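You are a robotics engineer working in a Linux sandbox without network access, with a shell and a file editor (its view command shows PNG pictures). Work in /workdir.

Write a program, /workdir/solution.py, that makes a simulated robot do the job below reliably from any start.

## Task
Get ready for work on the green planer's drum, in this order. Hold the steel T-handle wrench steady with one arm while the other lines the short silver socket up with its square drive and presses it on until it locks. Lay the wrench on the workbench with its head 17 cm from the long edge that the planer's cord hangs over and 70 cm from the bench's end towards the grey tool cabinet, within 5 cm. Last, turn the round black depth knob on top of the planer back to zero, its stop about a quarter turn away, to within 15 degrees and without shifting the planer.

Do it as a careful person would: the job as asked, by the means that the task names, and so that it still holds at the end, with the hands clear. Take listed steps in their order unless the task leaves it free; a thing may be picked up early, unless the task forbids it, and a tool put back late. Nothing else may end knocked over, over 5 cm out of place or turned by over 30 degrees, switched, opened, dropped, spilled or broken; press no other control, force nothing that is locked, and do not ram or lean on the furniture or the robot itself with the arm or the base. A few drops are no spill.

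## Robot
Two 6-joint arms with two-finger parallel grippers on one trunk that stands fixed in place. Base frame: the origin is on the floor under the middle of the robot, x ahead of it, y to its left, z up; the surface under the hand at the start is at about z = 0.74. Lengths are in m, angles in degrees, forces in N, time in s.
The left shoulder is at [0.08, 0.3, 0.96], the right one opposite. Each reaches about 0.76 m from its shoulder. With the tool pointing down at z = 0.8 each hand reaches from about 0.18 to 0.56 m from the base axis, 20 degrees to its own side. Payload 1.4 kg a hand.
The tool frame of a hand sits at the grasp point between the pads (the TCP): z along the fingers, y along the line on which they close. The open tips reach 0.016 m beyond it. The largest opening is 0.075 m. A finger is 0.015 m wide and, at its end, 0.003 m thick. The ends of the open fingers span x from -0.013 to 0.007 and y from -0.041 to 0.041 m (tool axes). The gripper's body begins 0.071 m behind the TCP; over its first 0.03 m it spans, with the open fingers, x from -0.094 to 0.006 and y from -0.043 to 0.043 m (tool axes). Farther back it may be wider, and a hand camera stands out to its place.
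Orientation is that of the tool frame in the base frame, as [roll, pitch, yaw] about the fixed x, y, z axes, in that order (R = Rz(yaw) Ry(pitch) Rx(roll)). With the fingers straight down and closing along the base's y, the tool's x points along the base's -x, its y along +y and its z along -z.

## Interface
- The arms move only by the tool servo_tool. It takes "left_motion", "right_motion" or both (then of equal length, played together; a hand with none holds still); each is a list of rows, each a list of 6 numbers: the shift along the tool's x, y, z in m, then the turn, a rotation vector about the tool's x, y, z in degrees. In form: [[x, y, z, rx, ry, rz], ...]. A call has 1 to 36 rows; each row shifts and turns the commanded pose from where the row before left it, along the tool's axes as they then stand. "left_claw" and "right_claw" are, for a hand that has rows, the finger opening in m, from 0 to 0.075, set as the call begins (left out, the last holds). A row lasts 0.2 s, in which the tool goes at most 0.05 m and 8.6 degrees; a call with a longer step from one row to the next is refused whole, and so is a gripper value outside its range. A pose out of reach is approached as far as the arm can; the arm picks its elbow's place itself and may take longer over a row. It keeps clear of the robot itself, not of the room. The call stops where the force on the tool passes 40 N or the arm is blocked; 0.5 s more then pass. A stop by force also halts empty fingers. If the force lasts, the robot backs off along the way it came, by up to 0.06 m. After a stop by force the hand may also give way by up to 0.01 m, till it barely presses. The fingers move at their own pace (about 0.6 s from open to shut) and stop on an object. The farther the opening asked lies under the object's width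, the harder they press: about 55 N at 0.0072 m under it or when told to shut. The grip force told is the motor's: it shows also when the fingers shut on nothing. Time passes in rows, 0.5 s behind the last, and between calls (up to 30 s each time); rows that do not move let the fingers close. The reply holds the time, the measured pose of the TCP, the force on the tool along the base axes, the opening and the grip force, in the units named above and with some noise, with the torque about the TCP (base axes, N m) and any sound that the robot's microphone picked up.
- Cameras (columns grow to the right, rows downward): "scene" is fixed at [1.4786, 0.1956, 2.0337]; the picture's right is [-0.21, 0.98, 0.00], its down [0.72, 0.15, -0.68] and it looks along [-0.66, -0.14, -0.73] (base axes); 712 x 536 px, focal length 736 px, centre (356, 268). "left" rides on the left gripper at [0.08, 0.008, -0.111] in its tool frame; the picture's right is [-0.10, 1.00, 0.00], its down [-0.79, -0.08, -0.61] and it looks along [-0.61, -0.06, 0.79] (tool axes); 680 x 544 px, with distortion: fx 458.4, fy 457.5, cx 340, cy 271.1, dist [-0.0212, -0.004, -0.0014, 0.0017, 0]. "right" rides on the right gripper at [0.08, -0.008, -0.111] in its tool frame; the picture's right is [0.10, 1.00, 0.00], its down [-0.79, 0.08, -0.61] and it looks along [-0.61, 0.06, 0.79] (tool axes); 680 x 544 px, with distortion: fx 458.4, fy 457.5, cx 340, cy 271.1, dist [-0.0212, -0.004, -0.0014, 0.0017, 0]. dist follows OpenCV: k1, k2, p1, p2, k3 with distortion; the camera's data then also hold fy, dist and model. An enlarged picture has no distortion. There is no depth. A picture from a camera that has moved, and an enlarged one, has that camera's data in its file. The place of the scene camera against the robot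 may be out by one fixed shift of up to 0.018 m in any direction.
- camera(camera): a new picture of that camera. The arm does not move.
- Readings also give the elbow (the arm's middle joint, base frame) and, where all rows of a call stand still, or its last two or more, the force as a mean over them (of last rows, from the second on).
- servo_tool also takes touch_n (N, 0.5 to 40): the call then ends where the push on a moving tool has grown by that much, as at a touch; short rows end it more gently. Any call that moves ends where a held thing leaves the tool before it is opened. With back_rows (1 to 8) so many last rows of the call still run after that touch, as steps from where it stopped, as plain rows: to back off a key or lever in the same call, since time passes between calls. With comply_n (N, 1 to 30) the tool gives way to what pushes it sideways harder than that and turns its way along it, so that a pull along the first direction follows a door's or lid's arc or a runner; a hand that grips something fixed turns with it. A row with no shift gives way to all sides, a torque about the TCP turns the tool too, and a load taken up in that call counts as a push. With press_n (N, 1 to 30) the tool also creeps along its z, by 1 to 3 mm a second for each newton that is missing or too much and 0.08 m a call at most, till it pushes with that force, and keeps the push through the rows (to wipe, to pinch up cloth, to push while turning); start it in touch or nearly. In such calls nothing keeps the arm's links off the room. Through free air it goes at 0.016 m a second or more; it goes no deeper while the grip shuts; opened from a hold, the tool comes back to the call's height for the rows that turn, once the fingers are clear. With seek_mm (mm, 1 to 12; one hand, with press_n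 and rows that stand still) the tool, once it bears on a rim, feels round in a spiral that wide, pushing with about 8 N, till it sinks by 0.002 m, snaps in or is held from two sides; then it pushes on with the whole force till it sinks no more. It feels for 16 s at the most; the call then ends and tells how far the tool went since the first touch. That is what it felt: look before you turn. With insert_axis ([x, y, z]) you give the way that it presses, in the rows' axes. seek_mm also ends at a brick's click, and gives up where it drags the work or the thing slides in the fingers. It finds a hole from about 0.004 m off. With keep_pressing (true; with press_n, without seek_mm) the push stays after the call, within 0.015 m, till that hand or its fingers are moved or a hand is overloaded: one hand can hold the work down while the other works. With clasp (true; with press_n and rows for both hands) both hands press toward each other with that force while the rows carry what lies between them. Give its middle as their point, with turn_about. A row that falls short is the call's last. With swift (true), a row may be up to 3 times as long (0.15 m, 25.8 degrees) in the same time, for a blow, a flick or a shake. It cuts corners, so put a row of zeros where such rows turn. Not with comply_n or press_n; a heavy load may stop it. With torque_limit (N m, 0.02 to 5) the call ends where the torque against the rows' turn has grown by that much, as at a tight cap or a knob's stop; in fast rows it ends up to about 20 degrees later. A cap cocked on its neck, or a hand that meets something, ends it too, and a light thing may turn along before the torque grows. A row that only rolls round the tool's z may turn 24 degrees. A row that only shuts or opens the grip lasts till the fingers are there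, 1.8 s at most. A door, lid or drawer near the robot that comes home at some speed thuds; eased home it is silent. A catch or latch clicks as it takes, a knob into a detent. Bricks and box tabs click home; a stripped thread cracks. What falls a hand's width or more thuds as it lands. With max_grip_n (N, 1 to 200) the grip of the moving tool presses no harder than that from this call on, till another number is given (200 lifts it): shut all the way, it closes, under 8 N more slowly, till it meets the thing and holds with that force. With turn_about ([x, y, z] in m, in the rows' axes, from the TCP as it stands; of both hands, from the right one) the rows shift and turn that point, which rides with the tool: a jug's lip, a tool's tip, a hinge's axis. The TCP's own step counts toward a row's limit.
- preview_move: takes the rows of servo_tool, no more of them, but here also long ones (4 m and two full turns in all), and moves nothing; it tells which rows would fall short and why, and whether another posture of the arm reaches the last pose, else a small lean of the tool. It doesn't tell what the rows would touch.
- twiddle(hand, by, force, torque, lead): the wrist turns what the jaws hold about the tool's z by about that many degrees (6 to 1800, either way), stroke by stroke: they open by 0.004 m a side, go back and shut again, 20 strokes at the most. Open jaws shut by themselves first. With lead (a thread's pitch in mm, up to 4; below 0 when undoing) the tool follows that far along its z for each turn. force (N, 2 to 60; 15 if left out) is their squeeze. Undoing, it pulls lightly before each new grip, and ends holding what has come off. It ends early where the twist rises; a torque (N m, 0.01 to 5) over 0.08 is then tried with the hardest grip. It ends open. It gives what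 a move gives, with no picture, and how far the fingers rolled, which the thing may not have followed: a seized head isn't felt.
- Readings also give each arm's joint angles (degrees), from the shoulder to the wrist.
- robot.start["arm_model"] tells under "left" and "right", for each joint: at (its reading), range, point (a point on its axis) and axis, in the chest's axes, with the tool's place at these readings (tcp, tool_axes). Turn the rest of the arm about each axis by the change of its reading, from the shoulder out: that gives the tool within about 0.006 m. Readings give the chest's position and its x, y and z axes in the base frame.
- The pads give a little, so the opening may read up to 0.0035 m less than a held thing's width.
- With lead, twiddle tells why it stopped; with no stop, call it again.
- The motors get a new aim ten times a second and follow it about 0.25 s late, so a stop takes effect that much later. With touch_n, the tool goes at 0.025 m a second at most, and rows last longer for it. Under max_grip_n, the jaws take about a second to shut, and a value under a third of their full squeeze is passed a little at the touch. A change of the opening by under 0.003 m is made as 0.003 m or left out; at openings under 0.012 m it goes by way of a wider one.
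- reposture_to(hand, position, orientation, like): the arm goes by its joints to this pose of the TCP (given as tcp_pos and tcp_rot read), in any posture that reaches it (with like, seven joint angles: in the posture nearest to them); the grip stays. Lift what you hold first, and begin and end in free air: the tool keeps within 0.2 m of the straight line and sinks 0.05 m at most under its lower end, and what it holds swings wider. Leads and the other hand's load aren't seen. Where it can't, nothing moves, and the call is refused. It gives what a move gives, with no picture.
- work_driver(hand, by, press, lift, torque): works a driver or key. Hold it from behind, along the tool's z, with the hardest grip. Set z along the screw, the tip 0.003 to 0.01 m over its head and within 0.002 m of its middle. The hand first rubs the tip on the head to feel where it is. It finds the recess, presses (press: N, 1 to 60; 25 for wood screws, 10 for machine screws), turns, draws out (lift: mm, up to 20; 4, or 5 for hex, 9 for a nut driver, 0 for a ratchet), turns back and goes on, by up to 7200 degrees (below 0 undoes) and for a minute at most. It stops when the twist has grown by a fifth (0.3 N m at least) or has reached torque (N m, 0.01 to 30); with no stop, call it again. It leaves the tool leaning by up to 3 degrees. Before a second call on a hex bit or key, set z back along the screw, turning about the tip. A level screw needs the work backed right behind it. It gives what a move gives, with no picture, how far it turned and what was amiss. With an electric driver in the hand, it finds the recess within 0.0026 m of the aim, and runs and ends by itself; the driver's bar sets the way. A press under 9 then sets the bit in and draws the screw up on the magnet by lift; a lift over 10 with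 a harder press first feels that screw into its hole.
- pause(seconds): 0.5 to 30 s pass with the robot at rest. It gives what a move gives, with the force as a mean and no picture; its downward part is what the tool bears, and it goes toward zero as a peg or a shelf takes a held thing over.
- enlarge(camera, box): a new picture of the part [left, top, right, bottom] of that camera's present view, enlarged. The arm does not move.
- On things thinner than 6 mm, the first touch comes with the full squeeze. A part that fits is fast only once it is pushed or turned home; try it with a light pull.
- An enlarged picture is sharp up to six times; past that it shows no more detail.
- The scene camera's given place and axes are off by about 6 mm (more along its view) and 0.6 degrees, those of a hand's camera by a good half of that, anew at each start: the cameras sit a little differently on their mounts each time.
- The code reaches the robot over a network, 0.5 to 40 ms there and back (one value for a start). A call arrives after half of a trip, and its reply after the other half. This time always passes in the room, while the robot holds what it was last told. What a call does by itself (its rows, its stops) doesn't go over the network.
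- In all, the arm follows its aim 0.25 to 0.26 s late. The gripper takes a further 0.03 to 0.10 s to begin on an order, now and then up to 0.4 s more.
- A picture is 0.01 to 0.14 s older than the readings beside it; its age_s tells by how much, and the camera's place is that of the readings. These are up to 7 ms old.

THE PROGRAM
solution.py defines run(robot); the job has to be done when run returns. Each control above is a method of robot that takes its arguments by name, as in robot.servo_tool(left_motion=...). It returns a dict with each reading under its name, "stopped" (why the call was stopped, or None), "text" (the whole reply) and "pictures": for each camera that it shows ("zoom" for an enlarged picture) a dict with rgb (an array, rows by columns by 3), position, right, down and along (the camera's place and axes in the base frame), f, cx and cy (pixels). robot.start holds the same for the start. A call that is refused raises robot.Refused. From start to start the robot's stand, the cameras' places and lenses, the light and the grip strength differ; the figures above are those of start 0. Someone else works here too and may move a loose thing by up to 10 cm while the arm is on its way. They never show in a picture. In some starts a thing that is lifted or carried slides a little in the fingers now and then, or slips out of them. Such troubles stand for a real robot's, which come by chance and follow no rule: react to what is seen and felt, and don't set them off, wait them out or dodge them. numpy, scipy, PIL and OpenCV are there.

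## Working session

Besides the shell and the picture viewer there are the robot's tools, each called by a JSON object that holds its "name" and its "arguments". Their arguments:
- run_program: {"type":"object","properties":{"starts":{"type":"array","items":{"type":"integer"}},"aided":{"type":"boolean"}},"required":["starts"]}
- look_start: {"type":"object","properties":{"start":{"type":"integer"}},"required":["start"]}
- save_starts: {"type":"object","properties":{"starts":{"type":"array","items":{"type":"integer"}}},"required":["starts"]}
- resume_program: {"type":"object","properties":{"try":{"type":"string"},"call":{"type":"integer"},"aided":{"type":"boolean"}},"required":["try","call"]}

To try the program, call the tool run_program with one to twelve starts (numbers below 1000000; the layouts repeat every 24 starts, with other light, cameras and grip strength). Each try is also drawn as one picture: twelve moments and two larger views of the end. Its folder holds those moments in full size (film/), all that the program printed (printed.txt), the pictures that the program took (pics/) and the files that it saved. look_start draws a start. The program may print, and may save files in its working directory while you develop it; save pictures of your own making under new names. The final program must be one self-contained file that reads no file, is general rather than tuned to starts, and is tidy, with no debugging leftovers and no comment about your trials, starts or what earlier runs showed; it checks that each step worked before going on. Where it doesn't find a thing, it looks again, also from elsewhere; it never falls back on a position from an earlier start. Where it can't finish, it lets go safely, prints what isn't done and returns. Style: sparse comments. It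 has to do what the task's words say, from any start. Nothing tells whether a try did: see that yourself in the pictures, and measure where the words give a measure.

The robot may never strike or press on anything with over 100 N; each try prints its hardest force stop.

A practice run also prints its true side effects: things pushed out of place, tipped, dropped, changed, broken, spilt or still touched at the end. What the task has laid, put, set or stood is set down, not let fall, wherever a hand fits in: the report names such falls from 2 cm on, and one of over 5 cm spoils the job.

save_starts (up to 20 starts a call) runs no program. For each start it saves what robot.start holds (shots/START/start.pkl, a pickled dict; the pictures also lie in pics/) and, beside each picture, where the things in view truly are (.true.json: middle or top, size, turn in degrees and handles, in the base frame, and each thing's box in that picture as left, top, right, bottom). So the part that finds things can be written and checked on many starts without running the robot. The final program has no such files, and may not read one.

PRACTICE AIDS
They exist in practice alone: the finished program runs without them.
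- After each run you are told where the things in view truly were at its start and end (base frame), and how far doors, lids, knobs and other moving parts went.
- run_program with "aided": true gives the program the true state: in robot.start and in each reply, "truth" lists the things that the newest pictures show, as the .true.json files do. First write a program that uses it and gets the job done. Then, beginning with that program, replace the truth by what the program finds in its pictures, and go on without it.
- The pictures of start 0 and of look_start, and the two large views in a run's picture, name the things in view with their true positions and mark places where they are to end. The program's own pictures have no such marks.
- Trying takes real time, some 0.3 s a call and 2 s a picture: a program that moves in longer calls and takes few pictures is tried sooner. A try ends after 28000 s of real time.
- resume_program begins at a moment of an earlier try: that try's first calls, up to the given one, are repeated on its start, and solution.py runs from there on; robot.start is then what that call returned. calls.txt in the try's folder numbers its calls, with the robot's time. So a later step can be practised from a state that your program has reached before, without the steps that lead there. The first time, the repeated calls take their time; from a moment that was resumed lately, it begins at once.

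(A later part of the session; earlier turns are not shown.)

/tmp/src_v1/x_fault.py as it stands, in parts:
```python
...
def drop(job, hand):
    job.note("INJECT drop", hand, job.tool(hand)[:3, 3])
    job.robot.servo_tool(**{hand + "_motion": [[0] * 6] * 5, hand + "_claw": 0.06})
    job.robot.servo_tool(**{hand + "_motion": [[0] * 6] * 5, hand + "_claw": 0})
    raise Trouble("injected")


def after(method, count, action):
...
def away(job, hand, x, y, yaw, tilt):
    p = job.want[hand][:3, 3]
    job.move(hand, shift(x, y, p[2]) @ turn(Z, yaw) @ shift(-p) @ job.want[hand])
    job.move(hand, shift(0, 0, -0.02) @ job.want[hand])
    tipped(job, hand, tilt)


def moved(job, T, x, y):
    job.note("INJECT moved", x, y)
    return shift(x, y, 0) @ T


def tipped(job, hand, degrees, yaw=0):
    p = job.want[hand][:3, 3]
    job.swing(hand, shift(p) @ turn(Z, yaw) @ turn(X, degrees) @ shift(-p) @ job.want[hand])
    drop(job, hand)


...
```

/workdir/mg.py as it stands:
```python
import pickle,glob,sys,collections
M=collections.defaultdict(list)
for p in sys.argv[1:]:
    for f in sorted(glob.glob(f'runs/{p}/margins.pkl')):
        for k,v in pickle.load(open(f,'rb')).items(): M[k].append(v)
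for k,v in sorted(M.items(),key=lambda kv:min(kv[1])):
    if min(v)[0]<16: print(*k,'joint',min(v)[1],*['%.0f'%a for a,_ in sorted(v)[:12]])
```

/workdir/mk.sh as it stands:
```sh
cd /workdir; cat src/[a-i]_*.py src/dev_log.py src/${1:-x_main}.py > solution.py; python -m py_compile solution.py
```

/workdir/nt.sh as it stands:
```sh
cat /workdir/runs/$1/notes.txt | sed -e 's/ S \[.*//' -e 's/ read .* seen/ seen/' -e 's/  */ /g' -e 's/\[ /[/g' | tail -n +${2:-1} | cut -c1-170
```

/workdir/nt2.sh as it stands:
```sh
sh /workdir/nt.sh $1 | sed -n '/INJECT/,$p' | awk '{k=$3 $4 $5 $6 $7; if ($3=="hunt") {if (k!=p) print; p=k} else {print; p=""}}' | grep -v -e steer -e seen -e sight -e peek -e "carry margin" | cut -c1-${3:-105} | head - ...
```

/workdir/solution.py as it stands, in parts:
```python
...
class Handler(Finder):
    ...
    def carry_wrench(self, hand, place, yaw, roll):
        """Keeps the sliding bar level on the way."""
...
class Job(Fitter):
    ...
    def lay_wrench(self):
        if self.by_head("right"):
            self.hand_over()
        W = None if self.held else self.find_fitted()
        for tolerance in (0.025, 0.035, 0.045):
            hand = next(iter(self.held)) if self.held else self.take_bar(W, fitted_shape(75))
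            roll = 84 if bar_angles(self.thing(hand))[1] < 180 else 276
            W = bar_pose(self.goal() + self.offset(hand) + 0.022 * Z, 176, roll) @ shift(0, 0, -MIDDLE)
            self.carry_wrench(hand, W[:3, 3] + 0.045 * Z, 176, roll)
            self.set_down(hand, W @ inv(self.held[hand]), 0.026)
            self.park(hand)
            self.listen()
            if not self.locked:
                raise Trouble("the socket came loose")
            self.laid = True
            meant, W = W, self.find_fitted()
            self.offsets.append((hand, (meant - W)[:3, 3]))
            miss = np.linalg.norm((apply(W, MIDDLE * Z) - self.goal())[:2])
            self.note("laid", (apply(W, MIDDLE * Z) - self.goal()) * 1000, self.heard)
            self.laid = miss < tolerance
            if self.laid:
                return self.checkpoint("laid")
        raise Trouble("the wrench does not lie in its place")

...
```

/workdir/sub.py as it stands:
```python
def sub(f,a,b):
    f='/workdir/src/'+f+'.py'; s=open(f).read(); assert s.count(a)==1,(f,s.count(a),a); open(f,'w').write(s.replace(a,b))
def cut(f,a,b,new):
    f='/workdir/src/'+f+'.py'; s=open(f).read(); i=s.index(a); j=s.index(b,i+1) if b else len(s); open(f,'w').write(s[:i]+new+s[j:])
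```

```bash
cd /workdir && export OMP_NUM_THREADS=1; python - <<'E'
from sub import *
sub('i_job','(0.025, 0.035, 0.045)','(0.02, 0.03, 0.04)')
E
cat > faults.txt <<'E'
["after('find_socket', 2, lambda j, o: moved(j, o, 0.025, -0.03))",
 "after('take_socket', 2, lambda j, o: tipped(j, 'left', 15))",
 "after('hand_over', 1, lambda j, o: (j.carry_wrench('left', np.array([0.40, 0.1, 0.80]), 190, 84), drop(j, 'left')))",
 "after('take_head', 1, lambda j, o: away(j, 'right', 0.38, 0.03, 30, 40))"]
E
rm -f fault_count.txt; sh mk.sh x_fault; grep -c "0.02, 0.03, 0.04" solution.py
```

```text
1
```

{"name": "run_program", "arguments": {"starts": [2,5,3,4], "aided": true}}

```text
start 2: the program ran to its end; ended at 389 s after 182 calls; force stops 0; side effects: none; picture: runs/047_start2/film.png
truly, at the start (base frame, m): sliding t-handle middle [0.493, -0.107, 0.781], turned -45.0 degrees; workbench middle top [0.5, 0.08, 0.74], turned -90.0 degrees; planer depth knob middle [0.583, 0.272, 0.814], turned to 90.0 degrees (shut 0.0, open 240.0); ten millimetre socket middle [0.42, -0.25, 0.762], turned -90.0 degrees; try square middle [0.331, 0.434, 0.744], turned 48.0 degrees; planer front shoe middle [0.583, 0.278, 0.744], slid to 0.0007 (shut 0.0, open 0.002); t-handle bar middle [0.493, -0.104, 0.788], slid to -0.0 (shut 0.115, open -0.111); electric planer middle [0.575, 0.408, 0.813], turned -89.0 degrees; steel parts dish middle [0.5, -0.1, 0.761], turned -90.0 degrees; wax tin lid middle [0.5, -0.6, 0.767], turned -90.0 degrees; wax tin middle [0.5, -0.6, 0.755], turned -90.0 degrees; clamp bolt middle [0.648, 0.099, 0.745], turned -64.0 degrees
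truly, at the end (base frame, m): sliding t-handle middle [0.367, 0.024, 0.751], turned -5.0 degrees; workbench middle top [0.5, 0.08, 0.74], turned -90.0 degrees; planer depth knob middle [0.583, 0.272, 0.814], turned to 0.0 degrees (shut 0.0, open 240.0); try square middle [0.333, 0.436, 0.744], turned 48.0 degrees; electric planer middle [0.575, 0.408, 0.813], turned -89.0 degrees; planer front shoe middle [0.583, 0.278, 0.744], slid to 0.0 (shut 0.0, open 0.002); steel parts dish middle [0.5, -0.1, 0.761], turned -90.0 degrees; ten millimetre socket middle [0.37, 0.054, 0.751], turned 175.0 degrees; t-handle bar middle [0.365, 0.017, 0.751], slid to 0.0005 (shut 0.115, open -0.111); wax tin lid middle [0.5, -0.6, 0.767], turned -90.0 degrees; wax tin middle [0.5, -0.6, 0.755], turned -90.0 degrees; clamp bolt middle [0.648, 0.099, 0.745], turned -64.0 degrees
truly, parts that move: planer depth knob turns from 0 (shut) to 240 (open) degrees: 90 at the start, 0 to 90 on the way, 0 at the end; planer front shoe slides from 0 (shut) to 2 (open) mm: 0.7 at the start, 0 to 0.7 on the way, 0 at the end; t-handle bar slides from 115 (shut) to -111 (open) mm: -0 at the start, -0 to 0.6 on the way, 0.5 at the end; planer drum turns from 0 (shut) to 360 (open) degrees: 3.9 at the start, 3.9 to 3.9 on the way, 3.9 at the end
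FAULT after('take_socket', 2, lambda j, o: tipped(j, 'left', 15))
While pressing the socket on: injected

start 5: the program ran to its end; ended at 315 s after 142 calls; force stops 0; side effects: none; picture: runs/047_start5/film.png
truly, at the start (base frame, m): sliding t-handle middle [0.493, -0.107, 0.781], turned -45.0 degrees; workbench middle top [0.5, 0.08, 0.74], turned -90.0 degrees; planer depth knob middle [0.583, 0.272, 0.814], turned to 90.0 degrees (shut 0.0, open 240.0); ten millimetre socket middle [0.42, -0.25, 0.762], turned -90.0 degrees; try square middle [0.331, 0.434, 0.744], turned 48.0 degrees; planer front shoe middle [0.583, 0.278, 0.744], slid to 0.0007 (shut 0.0, open 0.002); electric planer middle [0.575, 0.408, 0.813], turned -89.0 degrees; t-handle bar middle [0.493, -0.104, 0.788], slid to -0.0 (shut 0.115, open -0.111); steel parts dish middle [0.5, -0.1, 0.761], turned -90.0 degrees; wax tin lid middle [0.5, -0.6, 0.767], turned -90.0 degrees; wax tin middle [0.5, -0.6, 0.755], turned -90.0 degrees; clamp bolt middle [0.648, 0.099, 0.745], turned -64.0 degrees
truly, at the end (base frame, m): sliding t-handle middle [0.376, 0.044, 0.751], turned -2.0 degrees; workbench middle top [0.5, 0.08, 0.74], turned -90.0 degrees; planer depth knob middle [0.583, 0.272, 0.814], turned to 0.0 degrees (shut 0.0, open 240.0); try square middle [0.333, 0.436, 0.744], turned 48.0 degrees; electric planer middle [0.575, 0.408, 0.813], turned -89.0 degrees; planer front shoe middle [0.583, 0.278, 0.744], slid to 0.0 (shut 0.0, open 0.002); ten millimetre socket middle [0.377, 0.075, 0.751], turned -2.0 degrees; steel parts dish middle [0.5, -0.1, 0.761], turned -90.0 degrees; t-handle bar middle [0.373, 0.038, 0.751], slid to -0.0001 (shut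 0.115, open -0.111); wax tin lid middle [0.5, -0.6, 0.767], turned -90.0 degrees; wax tin middle [0.5, -0.6, 0.755], turned -90.0 degrees; clamp bolt middle [0.648, 0.099, 0.745], turned -64.0 degrees
truly, parts that move: planer depth knob turns from 0 (shut) to 240 (open) degrees: 90 at the start, -0 to 90 on the way, 0 at the end; planer front shoe slides from 0 (shut) to 2 (open) mm: 0.7 at the start, 0 to 0.7 on the way, 0 at the end; t-handle bar slides from 115 (shut) to -111 (open) mm: -0 at the start, -0.2 to -0 on the way, -0.1 at the end; planer drum turns from 0 (shut) to 360 (open) degrees: 3.3 at the start, 3.3 to 3.6 on the way, 3.6 at the end
FAULT after('find_socket', 2, lambda j, o: moved(j, o, 0.025, -0.03))

start 3: the program ran to its end; ended at 323 s after 143 calls; force stops 0; side effects: none; picture: runs/047_start3/film.png
truly, at the start (base frame, m): sliding t-handle middle [0.543, -0.157, 0.781], turned -45.0 degrees; workbench middle top [0.55, 0.03, 0.74], turned -90.0 degrees; planer depth knob middle [0.633, 0.222, 0.814], turned to 90.0 degrees (shut 0.0, open 240.0); ten millimetre socket middle [0.47, -0.3, 0.762], turned -90.0 degrees; try square middle [0.381, 0.384, 0.744], turned 48.0 degrees; t-handle bar middle [0.543, -0.154, 0.788], slid to -0.0 (shut 0.115, open -0.111); steel parts dish middle [0.55, -0.15, 0.761], turned -90.0 degrees; electric planer middle [0.624, 0.358, 0.813], turned -89.0 degrees; planer front shoe middle [0.633, 0.228, 0.744], slid to 0.0007 (shut 0.0, open 0.002); wax tin lid middle [0.55, -0.65, 0.767], turned -90.0 degrees; wax tin middle [0.55, -0.65, 0.755], turned -90.0 degrees; clamp bolt middle [0.698, 0.049, 0.745], turned -64.0 degrees
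truly, at the end (base frame, m): sliding t-handle middle [0.424, -0.028, 0.751], turned -7.0 degrees; workbench middle top [0.55, 0.03, 0.74], turned -90.0 degrees; planer depth knob middle [0.634, 0.221, 0.814], turned to 0.0 degrees (shut 0.0, open 240.0); try square middle [0.384, 0.386, 0.744], turned 48.0 degrees; steel parts dish middle [0.55, -0.15, 0.761], turned -90.0 degrees; electric planer middle [0.624, 0.358, 0.813], turned -89.0 degrees; t-handle bar middle [0.42, -0.035, 0.751], slid to -0.001 (shut 0.115, open -0.111); planer front shoe middle [0.633, 0.227, 0.744], slid to 0.0 (shut 0.0, open 0.002); ten millimetre socket middle [0.428, 0.002, 0.751], turned -6.0 degrees; wax tin lid middle [0.55, -0.65, 0.767], turned -90.0 degrees; wax tin middle [0.55, -0.65, 0.755], turned -90.0 degrees
truly, parts that move: planer depth knob turns from 0 (shut) to 240 (open) degrees: 90 at the start, 0 to 90 on the way, 0 at the end; t-handle bar slides from 115 (shut) to -111 (open) mm: -0 at the start, -1 to -0 on the way, -1 at the end; planer front shoe slides from 0 (shut) to 2 (open) mm: 0.7 at the start, 0 to 0.7 on the way, 0 at the end; planer drum turns from 0 (shut) to 360 (open) degrees: 1.9 at the start, 1.9 to 1.9 on the way, 1.9 at the end
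FAULT after('hand_over', 1, lambda j, o: (j.carry_wrench('left', np.array([0.40, 0.1, 0.80]), 190, 84), drop(j, 'left')))
While laying the wrench in its place: injected

start 4: the program ran to its end; ended at 457 s after 190 calls; force stops 0; side effects: none; picture: runs/047_start4/film.png
truly, at the start (base frame, m): sliding t-handle middle [0.543, -0.107, 0.781], turned -45.0 degrees; workbench middle top [0.55, 0.08, 0.74], turned -90.0 degrees; planer depth knob middle [0.631, 0.272, 0.814], turned to 90.0 degrees (shut 0.0, open 240.0); ten millimetre socket middle [0.47, -0.25, 0.762], turned -90.0 degrees; try square middle [0.381, 0.434, 0.744], turned 48.0 degrees; t-handle bar middle [0.543, -0.104, 0.788], slid to -0.0 (shut 0.115, open -0.111); planer front shoe middle [0.631, 0.278, 0.744], slid to 0.0007 (shut 0.0, open 0.002); electric planer middle [0.625, 0.409, 0.813], turned -90.0 degrees; steel parts dish middle [0.55, -0.1, 0.761], turned -90.0 degrees; wax tin lid middle [0.55, -0.6, 0.767], turned -90.0 degrees; wax tin middle [0.55, -0.6, 0.755], turned -90.0 degrees; clamp bolt middle [0.698, 0.099, 0.745], turned -64.0 degrees
truly, at the end (base frame, m): sliding t-handle middle [0.422, 0.02, 0.751], turned -4.0 degrees; workbench middle top [0.55, 0.08, 0.74], turned -90.0 degrees; planer depth knob middle [0.631, 0.272, 0.814], turned to 0.0 degrees (shut 0.0, open 240.0); try square middle [0.383, 0.436, 0.744], turned 48.0 degrees; ten millimetre socket middle [0.424, 0.05, 0.751], turned 176.0 degrees; electric planer middle [0.624, 0.409, 0.813], turned -90.0 degrees; steel parts dish middle [0.55, -0.1, 0.761], turned -90.0 degrees; planer front shoe middle [0.631, 0.278, 0.744], slid to 0.0 (shut 0.0, open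 0.002); t-handle bar middle [0.423, 0.013, 0.751], slid to 0.0042 (shut 0.115, open -0.111); wax tin lid middle [0.55, -0.6, 0.767], turned -90.0 degrees; wax tin middle [0.55, -0.6, 0.755], turned -90.0 degrees; clamp bolt middle [0.698, 0.099, 0.745], turned -64.0 degrees
truly, parts that move: planer depth knob turns from 0 (shut) to 240 (open) degrees: 90 at the start, -0 to 90 on the way, 0 at the end; t-handle bar slides from 115 (shut) to -111 (open) mm: -0 at the start, -0 to 4.2 on the way, 4.2 at the end; planer front shoe slides from 0 (shut) to 2 (open) mm: 0.7 at the start, 0 to 0.7 on the way, 0 at the end; planer drum turns from 0 (shut) to 360 (open) degrees: 3.5 at the start, 3.5 to 3.9 on the way, 3.9 at the end
FAULT after('take_head', 1, lambda j, o: away(j, 'right', 0.38, 0.03, 30, 40))
While pressing the socket on: injected
While pressing the socket on: a pose is out of reach
```

```bash
cd /workdir && export OMP_NUM_THREADS=1; sh nt2.sh 047_start4 22 110; python mg.py '047_*' | head -6; sh nt.sh 047_start5 | grep -e " laid \[" -e "spot left" | cut -c1-80 | sed -n 1,9p
```

```text
 46 98.4 INJECT drop right [0.381 0.028 0.849]
 48 98.4 TROUBLE pressing the socket on injected
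 55 113.5 hunt dish 0.50 [568.8 -96.9 782. 0. 0. 0. ]
 56 113.5 hunt wrench 0.44 [421.9 81.8 750.8 -14.7 -119.8 119.8]
 56 113.5 bar grip right 0 26
 58 138.4 spot right 0.41 [2.5 -3.3 -7.9 -2.3 0.5 3.2]
 60 142.1 spot right 0.46 [0.6 -2.5 4.4 -1.1 -0.5 -2.5]
 63 147.8 bar width 0.0119 [-0.3 -0.6 -0.7 0.3 0. 0. ]
 65 150.3 hunt dish 0.52 [569.6 -96.5 782. 0. 0. 0. ]
 70 162.8 down [0.551 -0.087 0.801] -0.004777
 75 173.1 hunt dish 0.49 [569.6 -96.5 782. 0. 0. 0. ]
 76 173.1 hunt wrench 0.58 [573.1 -87.9 788. -61.6 -143.3 52.2]
 76 173.1 bar grip right 180 10
 78 197.5 spot right 0.55 [1.8 1.5 -5.3 -3.2 -0.1 -0.2]
 80 200.9 spot right 0.49 [-0.8 1.9 4.2 0.6 -0.1 0.1]
 82 205.1 bar width 0.0116 [-0.1 2.1 2.7 -0.3 -0.1 -0.1]
 82 205.1 TROUBLE pressing the socket on a pose is out of reach
 85 209.6 hunt dish 0.39 [568.1 -99. 782. 0. 0. 0. ]
 91 223.4 down [0.55 -0.092 0.797] -0.004617
 97 238.0 hunt dish 0.49 [569.6 -96.5 782. 0. 0. 0. ]
 98 238.0 hunt wrench 0.46 [567.6 -98.4 788. -58.4 -160.6 28.3]
100 259.2 spot right 0.48 [-1.8 4.7 -9.3 -3.1 1. 4.6]
get_wrench.take_bar right joint 3 -7
set_down.withdraw right joint 6 8 42 50 50
lay_wrench.hand_over right joint 4 8 8 8 8
rest_wrench.park right joint 6 9
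hand_over.park right joint 4 9 9 9 9
assemble.get_wrench left joint 4 11 11 11 11
 24 44.4 spot left 0.52 [10.7 20.5 11.2 -3.6 1. -0. ]
 26 47.7 spot left 0.48 [-1.1 3.2 0.8 1. 0.8 0. ]
 64 144.0 spot left 0.48 [-14.4 -0.2 0.5 2.4 -2.1 4.5]
 66 147.0 spot left 0.53 [1.8 -2.2 3.5 0.2 0. -0.4]
 84 187.4 laid [-24.323 23.252 10.8 ] snap
 86 200.0 spot left 0.46 [-0.8 5.7 -4.7 1.7 -2.9 0. ]
 88 203.9 spot left 0.51 [1. -0.3 3.6 -0.7 0.8 -4.9]
103 233.8 laid [-0.13 1.233 10.8 ] snap
108 245.7 spot left 0.47 [8.1 9. 6.4 1.1 -3.8 -0. ]
```

```bash
cd /workdir && export OMP_NUM_THREADS=1; python final.py; cp solution.py /tmp/final_v2.py; cp -r src /tmp/src_v2; md5sum solution.py; grep -n -i -E "open\(|truth|pickle|import os|note|inject" solution.py
```

```text
1476 lines; longest 125
b9ef896cec293b3734ebc1d4da483d8a  solution.py
```

{"name": "run_program", "arguments": {"starts": [7200,7227,7254,7201,7228,7257,50402,50413,612340,881111,240017,99980]}}

```text
start 7200: the program ran to its end; ended at 279 s after 127 calls; force stops 0; side effects: none; picture: runs/048_start7200/film.png
truly, at the start (base frame, m): sliding t-handle middle [0.543, -0.157, 0.781], turned -45.0 degrees; workbench middle top [0.55, 0.03, 0.74], turned -90.0 degrees; planer depth knob middle [0.633, 0.222, 0.814], turned to 90.0 degrees (shut 0.0, open 240.0); ten millimetre socket middle [0.47, -0.3, 0.762], turned -90.0 degrees; try square middle [0.381, 0.384, 0.744], turned 48.0 degrees; t-handle bar middle [0.543, -0.154, 0.788], slid to -0.0 (shut 0.115, open -0.111); steel parts dish middle [0.55, -0.15, 0.761], turned -90.0 degrees; electric planer middle [0.624, 0.358, 0.813], turned -89.0 degrees; planer front shoe middle [0.633, 0.228, 0.744], slid to 0.0007 (shut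 0.0, open 0.002); wax tin lid middle [0.55, -0.65, 0.767], turned -90.0 degrees; clamp bolt middle [0.698, 0.049, 0.745], turned -64.0 degrees
truly, at the end (base frame, m): sliding t-handle middle [0.421, -0.048, 0.751], turned -4.0 degrees; workbench middle top [0.55, 0.03, 0.74], turned -90.0 degrees; planer depth knob middle [0.633, 0.221, 0.814], turned to 0.0 degrees (shut 0.0, open 240.0); try square middle [0.384, 0.386, 0.744], turned 48.0 degrees; steel parts dish middle [0.55, -0.15, 0.761], turned -90.0 degrees; electric planer middle [0.624, 0.358, 0.813], turned -89.0 degrees; t-handle bar middle [0.418, -0.055, 0.751], slid to -0.0005 (shut 0.115, open -0.111); planer front shoe middle [0.633, 0.227, 0.744], slid to 0.0 (shut 0.0, open 0.002); ten millimetre socket middle [0.423, -0.018, 0.751], turned -4.0 degrees; wax tin lid middle [0.55, -0.65, 0.767], turned -90.0 degrees; wax tin middle [0.55, -0.65, 0.755], turned -90.0 degrees
truly, parts that move: planer depth knob turns from 0 (shut) to 240 (open) degrees: 90 at the start, -0 to 90 on the way, 0 at the end; t-handle bar slides from 115 (shut) to -111 (open) mm: -0 at the start, -0.5 to -0 on the way, -0.5 at the end; planer front shoe slides from 0 (shut) to 2 (open) mm: 0.7 at the start, 0 to 0.7 on the way, 0 at the end; planer drum turns from 0 (shut) to 360 (open) degrees: 3.1 at the start, 3.1 to 3.1 on the way, 3.1 at the end

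start 7227: the program ran to its end; ended at 284 s after 128 calls; force stops 0; side effects: none; picture: runs/048_start7227/film.png
truly, at the start (base frame, m): sliding t-handle middle [0.543, -0.157, 0.781], turned -45.0 degrees; workbench middle top [0.55, 0.03, 0.74], turned -90.0 degrees; planer depth knob middle [0.633, 0.222, 0.814], turned to 90.0 degrees (shut 0.0, open 240.0); ten millimetre socket middle [0.47, -0.3, 0.762], turned -90.0 degrees; try square middle [0.381, 0.384, 0.744], turned 48.0 degrees; t-handle bar middle [0.543, -0.154, 0.788], slid to -0.0 (shut 0.115, open -0.111); steel parts dish middle [0.55, -0.15, 0.761], turned -90.0 degrees; electric planer middle [0.624, 0.358, 0.813], turned -89.0 degrees; planer front shoe middle [0.633, 0.228, 0.744], slid to 0.0007 (shut 0.0, open 0.002); wax tin lid middle [0.55, -0.65, 0.767], turned -90.0 degrees; wax tin middle [0.55, -0.65, 0.755], turned -90.0 degrees; clamp bolt middle [0.698, 0.049, 0.745], turned -64.0 degrees
truly, at the end (base frame, m): sliding t-handle middle [0.422, -0.018, 0.751], turned -6.0 degrees; workbench middle top [0.55, 0.03, 0.74], turned -90.0 degrees; planer depth knob middle [0.633, 0.222, 0.814], turned to 0.0 degrees (shut 0.0, open 240.0); try square middle [0.384, 0.386, 0.744], turned 48.0 degrees; steel parts dish middle [0.55, -0.15, 0.761], turned -90.0 degrees; electric planer middle [0.624, 0.358, 0.813], turned -89.0 degrees; t-handle bar middle [0.419, -0.024, 0.751], slid to -0.0003 (shut 0.115, open -0.111); planer front shoe middle [0.633, 0.227, 0.744], slid to 0.0 (shut 0.0, open 0.002); ten millimetre socket middle [0.425, 0.012, 0.751], turned -6.0 degrees; wax tin lid middle [0.55, -0.65, 0.767], turned -90.0 degrees; wax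 tin middle [0.55, -0.65, 0.755], turned -90.0 degrees
truly, parts that move: planer depth knob turns from 0 (shut) to 240 (open) degrees: 90 at the start, -0 to 90 on the way, 0 at the end; t-handle bar slides from 115 (shut) to -111 (open) mm: -0 at the start, -0.3 to -0 on the way, -0.3 at the end; planer front shoe slides from 0 (shut) to 2 (open) mm: 0.7 at the start, 0 to 0.7 on the way, 0 at the end; planer drum turns from 0 (shut) to 360 (open) degrees: 2 at the start, 2 to 3.1 on the way, 3.1 at the end

start 7254: the program ran to its end; ended at 278 s after 129 calls; force stops 0; side effects: none; picture: runs/048_start7254/film.png
truly, at the start (base frame, m): sliding t-handle middle [0.543, -0.157, 0.781], turned -45.0 degrees; workbench middle top [0.55, 0.03, 0.74], turned -90.0 degrees; planer depth knob middle [0.633, 0.222, 0.814], turned to 90.0 degrees (shut 0.0, open 240.0); ten millimetre socket middle [0.47, -0.3, 0.762], turned -90.0 degrees; try square middle [0.381, 0.384, 0.744], turned 48.0 degrees; t-handle bar middle [0.543, -0.154, 0.788], slid to -0.0 (shut 0.115, open -0.111); steel parts dish middle [0.55, -0.15, 0.761], turned -90.0 degrees; electric planer middle [0.624, 0.358, 0.813], turned -89.0 degrees; planer front shoe middle [0.633, 0.228, 0.744], slid to 0.0007 (shut 0.0, open 0.002); wax tin lid middle [0.55, -0.65, 0.767], turned -90.0 degrees; wax tin middle [0.55, -0.65, 0.755], turned -90.0 degrees; clamp bolt middle [0.698, 0.049, 0.745], turned -64.0 degrees
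truly, at the end (base frame, m): sliding t-handle middle [0.416, -0.012, 0.751], turned -6.0 degrees; workbench middle top [0.55, 0.03, 0.74], turned -90.0 degrees; planer depth knob middle [0.634, 0.221, 0.814], turned to 0.0 degrees (shut 0.0, open 240.0); try square middle [0.384, 0.386, 0.744], turned 48.0 degrees; steel parts dish middle [0.55, -0.15, 0.761], turned -90.0 degrees; electric planer middle [0.624, 0.358, 0.813], turned -89.0 degrees; planer front shoe middle [0.633, 0.227, 0.744], slid to 0.0 (shut 0.0, open 0.002); t-handle bar middle [0.413, -0.019, 0.751], slid to -0.0002 (shut 0.115, open -0.111); ten millimetre socket middle [0.419, 0.018, 0.751], turned -6.0 degrees; wax tin lid middle [0.55, -0.65, 0.767], turned -90.0 degrees; wax tin middle [0.55, -0.65, 0.755], turned -90.0 degrees
truly, parts that move: planer depth knob turns from 0 (shut) to 240 (open) degrees: 90 at the start, -0 to 90 on the way, 0 at the end; t-handle bar slides from 115 (shut) to -111 (open) mm: -0 at the start, -0.2 to 0.1 on the way, -0.2 at the end; planer front shoe slides from 0 (shut) to 2 (open) mm: 0.7 at the start, 0 to 0.7 on the way, 0 at the end; planer drum turns from 0 (shut) to 360 (open) degrees: 2 at the start, 2 to 2 on the way, 2 at the end

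start 7201: the program ran to its end; ended at 275 s after 127 calls; force stops 0; side effects: none; picture: runs/048_start7201/film.png
truly, at the start (base frame, m): sliding t-handle middle [0.543, -0.107, 0.781], turned -45.0 degrees; workbench middle top [0.55, 0.08, 0.74], turned -90.0 degrees; planer depth knob middle [0.631, 0.272, 0.814], turned to 90.0 degrees (shut 0.0, open 240.0); ten millimetre socket middle [0.47, -0.25, 0.762], turned -90.0 degrees; try square middle [0.381, 0.434, 0.744], turned 48.0 degrees; t-handle bar middle [0.543, -0.104, 0.788], slid to -0.0 (shut 0.115, open -0.111); planer front shoe middle [0.631, 0.278, 0.744], slid to 0.0007 (shut 0.0, open 0.002); electric planer middle [0.625, 0.409, 0.813], turned -90.0 degrees; steel parts dish middle [0.55, -0.1, 0.761], turned -90.0 degrees; wax tin lid middle [0.55, -0.6, 0.767], turned -90.0 degrees; wax tin middle [0.55, -0.6, 0.755], turned -90.0 degrees; clamp bolt middle [0.698, 0.099, 0.745], turned -64.0 degrees
truly, at the end (base frame, m): sliding t-handle middle [0.418, 0.032, 0.751], turned -6.0 degrees; workbench middle top [0.55, 0.08, 0.74], turned -90.0 degrees; planer depth knob middle [0.63, 0.272, 0.814], turned to 0.0 degrees (shut 0.0, open 240.0); try square middle [0.383, 0.435, 0.744], turned 48.0 degrees; second clamp plate middle [0.63, 0.335, 0.785], turned 90.0 degrees; ten millimetre socket middle [0.421, 0.063, 0.751], turned -6.0 degrees; planer drum middle [0.63, 0.34, 0.765], turned to 2.6 degrees (shut 0.0, open 360.0); electric planer middle [0.624, 0.409, 0.813], turned -90.0 degrees; steel parts dish middle [0.55, -0.1, 0.761], turned -90.0 degrees; planer front shoe middle [0.63, 0.278, 0.744], slid to 0.0 (shut 0.0, open 0.002); t-handle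 bar middle [0.415, 0.026, 0.751], slid to -0.0001 (shut 0.115, open -0.111); wax tin lid middle [0.55, -0.6, 0.767], turned -90.0 degrees; wax tin middle [0.55, -0.6, 0.755], turned -90.0 degrees; clamp bolt middle [0.698, 0.099, 0.745], turned -64.0 degrees
truly, parts that move: planer depth knob turns from 0 (shut) to 240 (open) degrees: 90 at the start, -0 to 90 on the way, 0 at the end; t-handle bar slides from 115 (shut) to -111 (open) mm: -0 at the start, -0.1 to 0.1 on the way, -0.1 at the end; planer front shoe slides from 0 (shut) to 2 (open) mm: 0.7 at the start, 0 to 0.7 on the way, 0 at the end; planer drum turns from 0 (shut) to 360 (open) degrees: 2.1 at the start, 2.1 to 2.6 on the way, 2.6 at the end

start 7228: the program ran to its end; ended at 300 s after 137 calls; force stops 0; side effects: none; picture: runs/048_start7228/film.png
truly, at the start (base frame, m): sliding t-handle middle [0.543, -0.107, 0.781], turned -45.0 degrees; workbench middle top [0.55, 0.08, 0.74], turned -90.0 degrees; planer depth knob middle [0.631, 0.272, 0.814], turned to 90.0 degrees (shut 0.0, open 240.0); ten millimetre socket middle [0.47, -0.25, 0.762], turned -90.0 degrees; try square middle [0.381, 0.434, 0.744], turned 48.0 degrees; t-handle bar middle [0.543, -0.104, 0.788], slid to -0.0 (shut 0.115, open -0.111); planer front shoe middle [0.631, 0.278, 0.744], slid to 0.0007 (shut 0.0, open 0.002); electric planer middle [0.625, 0.409, 0.813], turned -90.0 degrees; steel parts dish middle [0.55, -0.1, 0.761], turned -90.0 degrees; wax tin lid middle [0.55, -0.6, 0.767], turned -90.0 degrees; wax tin middle [0.55, -0.6, 0.755], turned -90.0 degrees; clamp bolt middle [0.698, 0.099, 0.745], turned -64.0 degrees
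truly, at the end (base frame, m): sliding t-handle middle [0.42, 0.015, 0.751], turned -4.0 degrees; workbench middle top [0.55, 0.08, 0.74], turned -90.0 degrees; planer depth knob middle [0.631, 0.272, 0.814], turned to 0.1 degrees (shut 0.0, open 240.0); try square middle [0.383, 0.435, 0.744], turned 48.0 degrees; planer drum middle [0.631, 0.34, 0.765], turned to 2.8 degrees (shut 0.0, open 360.0); ten millimetre socket middle [0.422, 0.045, 0.751], turned -4.0 degrees; electric planer middle [0.624, 0.409, 0.813], turned -90.0 degrees; steel parts dish middle [0.55, -0.1, 0.761], turned -90.0 degrees; planer front shoe middle [0.631, 0.278, 0.744], slid to 0.0 (shut 0.0, open 0.002); t-handle bar middle [0.417, 0.008, 0.751], slid to -0.0001 (shut 0.115, open -0.111); wax tin lid middle [0.55, -0.6, 0.767], turned -90.0 degrees; wax tin middle [0.55, -0.6, 0.755], turned -90.0 degrees; clamp bolt middle [0.698, 0.099, 0.745], turned -64.0 degrees
truly, parts that move: planer depth knob turns from 0 (shut) to 240 (open) degrees: 90 at the start, -0 to 90 on the way, 0.1 at the end; t-handle bar slides from 115 (shut) to -111 (open) mm: -0 at the start, -0.2 to -0 on the way, -0.1 at the end; planer front shoe slides from 0 (shut) to 2 (open) mm: 0.7 at the start, 0 to 0.7 on the way, 0 at the end; planer drum turns from 0 (shut) to 360 (open) degrees: 2.2 at the start, 2.2 to 2.8 on the way, 2.8 at the end

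start 7257: the program ran to its end; ended at 273 s after 126 calls; force stops 0; side effects: none; picture: runs/048_start7257/film.png
truly, at the start (base frame, m): sliding t-handle middle [0.543, -0.107, 0.781], turned -45.0 degrees; workbench middle top [0.55, 0.08, 0.74], turned -90.0 degrees; planer depth knob middle [0.631, 0.272, 0.814], turned to 90.0 degrees (shut 0.0, open 240.0); ten millimetre socket middle [0.47, -0.25, 0.762], turned -90.0 degrees; try square middle [0.381, 0.434, 0.744], turned 48.0 degrees; t-handle bar middle [0.543, -0.104, 0.788], slid to -0.0 (shut 0.115, open -0.111); planer front shoe middle [0.631, 0.278, 0.744], slid to 0.0007 (shut 0.0, open 0.002); electric planer middle [0.625, 0.409, 0.813], turned -90.0 degrees; steel parts dish middle [0.55, -0.1, 0.761], turned -90.0 degrees; wax tin lid middle [0.55, -0.6, 0.767], turned -90.0 degrees; wax tin middle [0.55, -0.6, 0.755], turned -90.0 degrees
truly, at the end (base frame, m): sliding t-handle middle [0.413, 0.028, 0.751], turned -6.0 degrees; workbench middle top [0.55, 0.08, 0.74], turned -90.0 degrees; planer depth knob middle [0.631, 0.272, 0.814], turned to 0.2 degrees (shut 0.0, open 240.0); try square middle [0.383, 0.435, 0.744], turned 48.0 degrees; ten millimetre socket middle [0.416, 0.058, 0.751], turned -6.0 degrees; second clamp plate middle [0.631, 0.335, 0.785], turned 90.0 degrees; planer drum middle [0.631, 0.34, 0.765], turned to 2.6 degrees (shut 0.0, open 360.0); steel parts dish middle [0.55, -0.1, 0.761], turned -90.0 degrees; planer front shoe middle [0.631, 0.278, 0.744], slid to 0.0 (shut 0.0, open 0.002); electric planer middle [0.625, 0.409, 0.813], turned -90.0 degrees; t-handle bar middle [0.41, 0.021, 0.751], slid to -0.0 (shut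 0.115, open -0.111); wax tin lid middle [0.55, -0.6, 0.767], turned -90.0 degrees; wax tin middle [0.55, -0.6, 0.755], turned -90.0 degrees; clamp bolt middle [0.698, 0.099, 0.745], turned -64.0 degrees
truly, parts that move: planer depth knob turns from 0 (shut) to 240 (open) degrees: 90 at the start, -0 to 90 on the way, 0.2 at the end; t-handle bar slides from 115 (shut) to -111 (open) mm: -0 at the start, -0.2 to 0.1 on the way, -0 at the end; planer front shoe slides from 0 (shut) to 2 (open) mm: 0.7 at the start, 0 to 0.7 on the way, 0 at the end; planer drum turns from 0 (shut) to 360 (open) degrees: 2.1 at the start, 2.1 to 2.6 on the way, 2.6 at the end

start 50402: the program ran to its end; ended at 271 s after 126 calls; force stops 0; side effects: none; picture: runs/048_start50402/film.png
truly, at the start (base frame, m): sliding t-handle middle [0.493, -0.107, 0.781], turned -45.0 degrees; workbench middle top [0.5, 0.08, 0.74], turned -90.0 degrees; planer depth knob middle [0.583, 0.272, 0.814], turned to 90.0 degrees (shut 0.0, open 240.0); ten millimetre socket middle [0.42, -0.25, 0.762], turned -90.0 degrees; try square middle [0.331, 0.434, 0.744], turned 48.0 degrees; planer front shoe middle [0.583, 0.278, 0.744], slid to 0.0007 (shut 0.0, open 0.002); t-handle bar middle [0.493, -0.104, 0.788], slid to -0.0 (shut 0.115, open -0.111); electric planer middle [0.575, 0.408, 0.813], turned -89.0 degrees; steel parts dish middle [0.5, -0.1, 0.761], turned -90.0 degrees; wax tin lid middle [0.5, -0.6, 0.767], turned -90.0 degrees; wax tin middle [0.5, -0.6, 0.755], turned -90.0 degrees; clamp bolt middle [0.648, 0.099, 0.745], turned -64.0 degrees
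truly, at the end (base frame, m): sliding t-handle middle [0.367, 0.032, 0.751], turned -5.0 degrees; workbench middle top [0.5, 0.08, 0.74], turned -90.0 degrees; planer depth knob middle [0.583, 0.272, 0.814], turned to 0.0 degrees (shut 0.0, open 240.0); try square middle [0.333, 0.435, 0.744], turned 48.0 degrees; electric planer middle [0.575, 0.408, 0.813], turned -89.0 degrees; planer front shoe middle [0.583, 0.278, 0.744], slid to 0.0 (shut 0.0, open 0.002); steel parts dish middle [0.5, -0.1, 0.761], turned -90.0 degrees; ten millimetre socket middle [0.37, 0.062, 0.751], turned -5.0 degrees; t-handle bar middle [0.365, 0.026, 0.751], slid to 0.0001 (shut 0.115, open -0.111); wax tin lid middle [0.5, -0.6, 0.767], turned -90.0 degrees; wax tin middle [0.5, -0.6, 0.755], turned -90.0 degrees; clamp bolt middle [0.648, 0.099, 0.745], turned -64.0 degrees
truly, parts that move: planer depth knob turns from 0 (shut) to 240 (open) degrees: 90 at the start, -0 to 90 on the way, 0 at the end; planer front shoe slides from 0 (shut) to 2 (open) mm: 0.7 at the start, 0 to 0.7 on the way, 0 at the end; t-handle bar slides from 115 (shut) to -111 (open) mm: -0 at the start, -0 to 0.5 on the way, 0.1 at the end; planer drum turns from 0 (shut) to 360 (open) degrees: 3 at the start, 3 to 3.3 on the way, 3.3 at the end

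start 50413: the program ran to its end; ended at 269 s after 124 calls; force stops 0; side effects: none; picture: runs/048_start50413/film.png
truly, at the start (base frame, m): sliding t-handle middle [0.493, -0.107, 0.781], turned -45.0 degrees; workbench middle top [0.5, 0.08, 0.74], turned -90.0 degrees; planer depth knob middle [0.583, 0.272, 0.814], turned to 90.0 degrees (shut 0.0, open 240.0); ten millimetre socket middle [0.42, -0.25, 0.762], turned -90.0 degrees; try square middle [0.331, 0.434, 0.744], turned 48.0 degrees; planer front shoe middle [0.583, 0.278, 0.744], slid to 0.0007 (shut 0.0, open 0.002); electric planer middle [0.575, 0.408, 0.813], turned -89.0 degrees; t-handle bar middle [0.493, -0.104, 0.788], slid to -0.0 (shut 0.115, open -0.111); steel parts dish middle [0.5, -0.1, 0.761], turned -90.0 degrees; wax tin lid middle [0.5, -0.6, 0.767], turned -90.0 degrees; wax tin middle [0.5, -0.6, 0.755], turned -90.0 degrees; clamp bolt middle [0.648, 0.099, 0.745], turned -64.0 degrees
truly, at the end (base frame, m): sliding t-handle middle [0.367, 0.01, 0.751], turned -4.0 degrees; workbench middle top [0.5, 0.08, 0.74], turned -90.0 degrees; planer depth knob middle [0.584, 0.272, 0.814], turned to 0.0 degrees (shut 0.0, open 240.0); try square middle [0.333, 0.435, 0.744], turned 48.0 degrees; electric planer middle [0.575, 0.408, 0.813], turned -89.0 degrees; planer front shoe middle [0.583, 0.278, 0.744], slid to 0.0 (shut 0.0, open 0.002); steel parts dish middle [0.5, -0.1, 0.761], turned -90.0 degrees; ten millimetre socket middle [0.369, 0.041, 0.751], turned -4.0 degrees; t-handle bar middle [0.364, 0.004, 0.751], slid to 0.0003 (shut 0.115, open -0.111); wax tin lid middle [0.5, -0.6, 0.767], turned -90.0 degrees; wax tin middle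 [0.5, -0.6, 0.755], turned -90.0 degrees; clamp bolt middle [0.648, 0.099, 0.745], turned -64.0 degrees
truly, parts that move: planer depth knob turns from 0 (shut) to 240 (open) degrees: 90 at the start, -0 to 90 on the way, 0 at the end; planer front shoe slides from 0 (shut) to 2 (open) mm: 0.7 at the start, 0 to 0.7 on the way, 0 at the end; t-handle bar slides from 115 (shut) to -111 (open) mm: -0 at the start, -0 to 0.3 on the way, 0.3 at the end; planer trigger slides from 0 (shut) to 7 (open) mm: -0 at the start, -0 to -0 on the way, -0 at the end; planer drum turns from 0 (shut) to 360 (open) degrees: 2.9 at the start, 2.9 to 3.3 on the way, 3.3 at the end

start 612340: the program ran to its end; ended at 480 s after 176 calls; force stops 0; side effects: none; picture: runs/048_start612340/film.png
truly, at the start (base frame, m): sliding t-handle middle [0.543, -0.107, 0.781], turned -45.0 degrees; workbench middle top [0.55, 0.08, 0.74], turned -90.0 degrees; planer depth knob middle [0.631, 0.272, 0.814], turned to 90.0 degrees (shut 0.0, open 240.0); ten millimetre socket middle [0.47, -0.25, 0.762], turned -90.0 degrees; try square middle [0.381, 0.434, 0.744], turned 48.0 degrees; t-handle bar middle [0.543, -0.104, 0.788], slid to -0.0 (shut 0.115, open -0.111); planer front shoe middle [0.631, 0.278, 0.744], slid to 0.0007 (shut 0.0, open 0.002); electric planer middle [0.625, 0.409, 0.813], turned -90.0 degrees; steel parts dish middle [0.55, -0.1, 0.761], turned -90.0 degrees; wax tin lid middle [0.55, -0.6, 0.767], turned -90.0 degrees
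truly, at the end (base frame, m): sliding t-handle middle [0.426, 0.022, 0.751], turned -4.0 degrees; workbench middle top [0.55, 0.08, 0.74], turned -90.0 degrees; planer depth knob middle [0.631, 0.272, 0.814], turned to 0.0 degrees (shut 0.0, open 240.0); try square middle [0.383, 0.436, 0.744], turned 48.0 degrees; ten millimetre socket middle [0.428, 0.052, 0.751], turned -3.0 degrees; electric planer middle [0.625, 0.409, 0.813], turned -90.0 degrees; steel parts dish middle [0.55, -0.1, 0.761], turned -90.0 degrees; planer front shoe middle [0.631, 0.278, 0.744], slid to 0.0 (shut 0.0, open 0.002); t-handle bar middle [0.423, 0.016, 0.751], slid to -0.0003 (shut 0.115, open -0.111); wax tin lid middle [0.55, -0.6, 0.767], turned -90.0 degrees; wax tin middle [0.55, -0.6, 0.755], turned -90.0 degrees; clamp bolt middle [0.698, 0.099, 0.745], turned -64.0 degrees
truly, parts that move: planer depth knob turns from 0 (shut) to 240 (open) degrees: 90 at the start, -0 to 90 on the way, 0 at the end; t-handle bar slides from 115 (shut) to -111 (open) mm: -0 at the start, -0.3 to -0 on the way, -0.3 at the end; planer front shoe slides from 0 (shut) to 2 (open) mm: 0.7 at the start, 0 to 0.7 on the way, 0 at the end; planer trigger slides from 0 (shut) to 7 (open) mm: -0 at the start, -0 to -0 on the way, -0 at the end

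start 881111: the program ran to its end; ended at 271 s after 123 calls; force stops 0; side effects: none; picture: runs/048_start881111/film.png
truly, at the start (base frame, m): sliding t-handle middle [0.493, -0.107, 0.781], turned -45.0 degrees; workbench middle top [0.5, 0.08, 0.74], turned -90.0 degrees; planer depth knob middle [0.583, 0.272, 0.814], turned to 90.0 degrees (shut 0.0, open 240.0); ten millimetre socket middle [0.42, -0.25, 0.762], turned -90.0 degrees; try square middle [0.331, 0.434, 0.744], turned 48.0 degrees; planer front shoe middle [0.583, 0.278, 0.744], slid to 0.0007 (shut 0.0, open 0.002); t-handle bar middle [0.493, -0.104, 0.788], slid to -0.0 (shut 0.115, open -0.111); electric planer middle [0.575, 0.408, 0.813], turned -89.0 degrees; steel parts dish middle [0.5, -0.1, 0.761], turned -90.0 degrees; wax tin lid middle [0.5, -0.6, 0.767], turned -90.0 degrees; wax tin middle [0.5, -0.6, 0.755], turned -90.0 degrees; clamp bolt middle [0.648, 0.099, 0.745], turned -64.0 degrees
truly, at the end (base frame, m): sliding t-handle middle [0.359, 0.007, 0.751], turned -7.0 degrees; workbench middle top [0.5, 0.08, 0.74], turned -90.0 degrees; planer depth knob middle [0.583, 0.272, 0.814], turned to 0.0 degrees (shut 0.0, open 240.0); try square middle [0.333, 0.435, 0.744], turned 48.0 degrees; electric planer middle [0.575, 0.408, 0.813], turned -89.0 degrees; planer front shoe middle [0.583, 0.278, 0.744], slid to 0.0 (shut 0.0, open 0.002); steel parts dish middle [0.5, -0.1, 0.761], turned -90.0 degrees; ten millimetre socket middle [0.362, 0.037, 0.751], turned -7.0 degrees; t-handle bar middle [0.356, 0.0, 0.751], slid to -0.0002 (shut 0.115, open -0.111); wax tin lid middle [0.5, -0.6, 0.767], turned -90.0 degrees; wax tin middle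 [0.5, -0.6, 0.755], turned -90.0 degrees; clamp bolt middle [0.648, 0.099, 0.745], turned -64.0 degrees
truly, parts that move: planer depth knob turns from 0 (shut) to 240 (open) degrees: 90 at the start, -0 to 90 on the way, 0 at the end; planer front shoe slides from 0 (shut) to 2 (open) mm: 0.7 at the start, 0 to 0.7 on the way, 0 at the end; t-handle bar slides from 115 (shut) to -111 (open) mm: -0 at the start, -0.6 to -0 on the way, -0.2 at the end; planer trigger slides from 0 (shut) to 7 (open) mm: -0 at the start, -0 to -0 on the way, -0 at the end

start 240017: the program ran to its end; ended at 279 s after 128 calls; force stops 0; side effects: none; picture: runs/048_start240017/film.png
truly, at the start (base frame, m): sliding t-handle middle [0.493, -0.107, 0.781], turned -45.0 degrees; workbench middle top [0.5, 0.08, 0.74], turned -90.0 degrees; planer depth knob middle [0.583, 0.272, 0.814], turned to 90.0 degrees (shut 0.0, open 240.0); ten millimetre socket middle [0.42, -0.25, 0.762], turned -90.0 degrees; try square middle [0.331, 0.434, 0.744], turned 48.0 degrees; planer front shoe middle [0.583, 0.278, 0.744], slid to 0.0007 (shut 0.0, open 0.002); t-handle bar middle [0.493, -0.104, 0.788], slid to -0.0 (shut 0.115, open -0.111); electric planer middle [0.575, 0.408, 0.813], turned -89.0 degrees; steel parts dish middle [0.5, -0.1, 0.761], turned -90.0 degrees; wax tin lid middle [0.5, -0.6, 0.767], turned -90.0 degrees; wax tin middle [0.5, -0.6, 0.755], turned -90.0 degrees; clamp bolt middle [0.648, 0.099, 0.745], turned -64.0 degrees
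truly, at the end (base frame, m): sliding t-handle middle [0.369, 0.014, 0.751], turned -4.0 degrees; workbench middle top [0.5, 0.08, 0.74], turned -90.0 degrees; planer depth knob middle [0.583, 0.272, 0.814], turned to 0.0 degrees (shut 0.0, open 240.0); try square middle [0.333, 0.435, 0.744], turned 48.0 degrees; electric planer middle [0.575, 0.408, 0.813], turned -89.0 degrees; planer front shoe middle [0.583, 0.278, 0.744], slid to 0.0 (shut 0.0, open 0.002); steel parts dish middle [0.5, -0.1, 0.761], turned -90.0 degrees; ten millimetre socket middle [0.372, 0.044, 0.751], turned -4.0 degrees; t-handle bar middle [0.366, 0.008, 0.751], slid to -0.001 (shut 0.115, open -0.111); wax tin lid middle [0.5, -0.6, 0.767], turned -90.0 degrees; wax tin middle [0.5, -0.6, 0.755], turned -90.0 degrees; clamp bolt middle [0.648, 0.099, 0.745], turned -64.0 degrees
truly, parts that move: planer depth knob turns from 0 (shut) to 240 (open) degrees: 90 at the start, -0 to 90 on the way, 0 at the end; planer front shoe slides from 0 (shut) to 2 (open) mm: 0.7 at the start, 0 to 0.7 on the way, 0 at the end; t-handle bar slides from 115 (shut) to -111 (open) mm: -0 at the start, -1 to -0 on the way, -1 at the end; planer drum turns from 0 (shut) to 360 (open) degrees: 3 at the start, 3 to 3.4 on the way, 3.4 at the end

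start 99980: the program ran to its end; ended at 274 s after 128 calls; force stops 0; side effects: none; picture: runs/048_start99980/film.png
truly, at the start (base frame, m): sliding t-handle middle [0.493, -0.107, 0.781], turned -45.0 degrees; workbench middle top [0.5, 0.08, 0.74], turned -90.0 degrees; planer depth knob middle [0.583, 0.272, 0.814], turned to 90.0 degrees (shut 0.0, open 240.0); ten millimetre socket middle [0.42, -0.25, 0.762], turned -90.0 degrees; try square middle [0.331, 0.434, 0.744], turned 48.0 degrees; planer front shoe middle [0.583, 0.278, 0.744], slid to 0.0007 (shut 0.0, open 0.002); t-handle bar middle [0.493, -0.104, 0.788], slid to -0.0 (shut 0.115, open -0.111); electric planer middle [0.575, 0.408, 0.813], turned -89.0 degrees; steel parts dish middle [0.5, -0.1, 0.761], turned -90.0 degrees; wax tin lid middle [0.5, -0.6, 0.767], turned -90.0 degrees; wax tin middle [0.5, -0.6, 0.755], turned -90.0 degrees; clamp bolt middle [0.648, 0.099, 0.745], turned -64.0 degrees
truly, at the end (base frame, m): sliding t-handle middle [0.365, 0.03, 0.751], turned -9.0 degrees; workbench middle top [0.5, 0.08, 0.74], turned -90.0 degrees; planer depth knob middle [0.584, 0.272, 0.814], turned to 0.0 degrees (shut 0.0, open 240.0); try square middle [0.333, 0.435, 0.744], turned 48.0 degrees; electric planer middle [0.575, 0.408, 0.813], turned -89.0 degrees; planer front shoe middle [0.584, 0.277, 0.744], slid to 0.0 (shut 0.0, open 0.002); steel parts dish middle [0.5, -0.1, 0.761], turned -90.0 degrees; ten millimetre socket middle [0.37, 0.06, 0.751], turned -9.0 degrees; t-handle bar middle [0.362, 0.024, 0.751], slid to -0.0001 (shut 0.115, open -0.111); wax tin lid middle [0.5, -0.6, 0.767], turned -90.0 degrees; wax tin middle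 [0.5, -0.6, 0.755], turned -90.0 degrees; clamp bolt middle [0.648, 0.099, 0.745], turned -64.0 degrees
truly, parts that move: planer depth knob turns from 0 (shut) to 240 (open) degrees: 90 at the start, -0 to 90 on the way, 0 at the end; planer front shoe slides from 0 (shut) to 2 (open) mm: 0.7 at the start, 0 to 0.7 on the way, 0 at the end; t-handle bar slides from 115 (shut) to -111 (open) mm: -0 at the start, -0.1 to -0 on the way, -0.1 at the end; planer drum turns from 0 (shut) to 360 (open) degrees: 3 at the start, 3 to 3.3 on the way, 3.3 at the end
```

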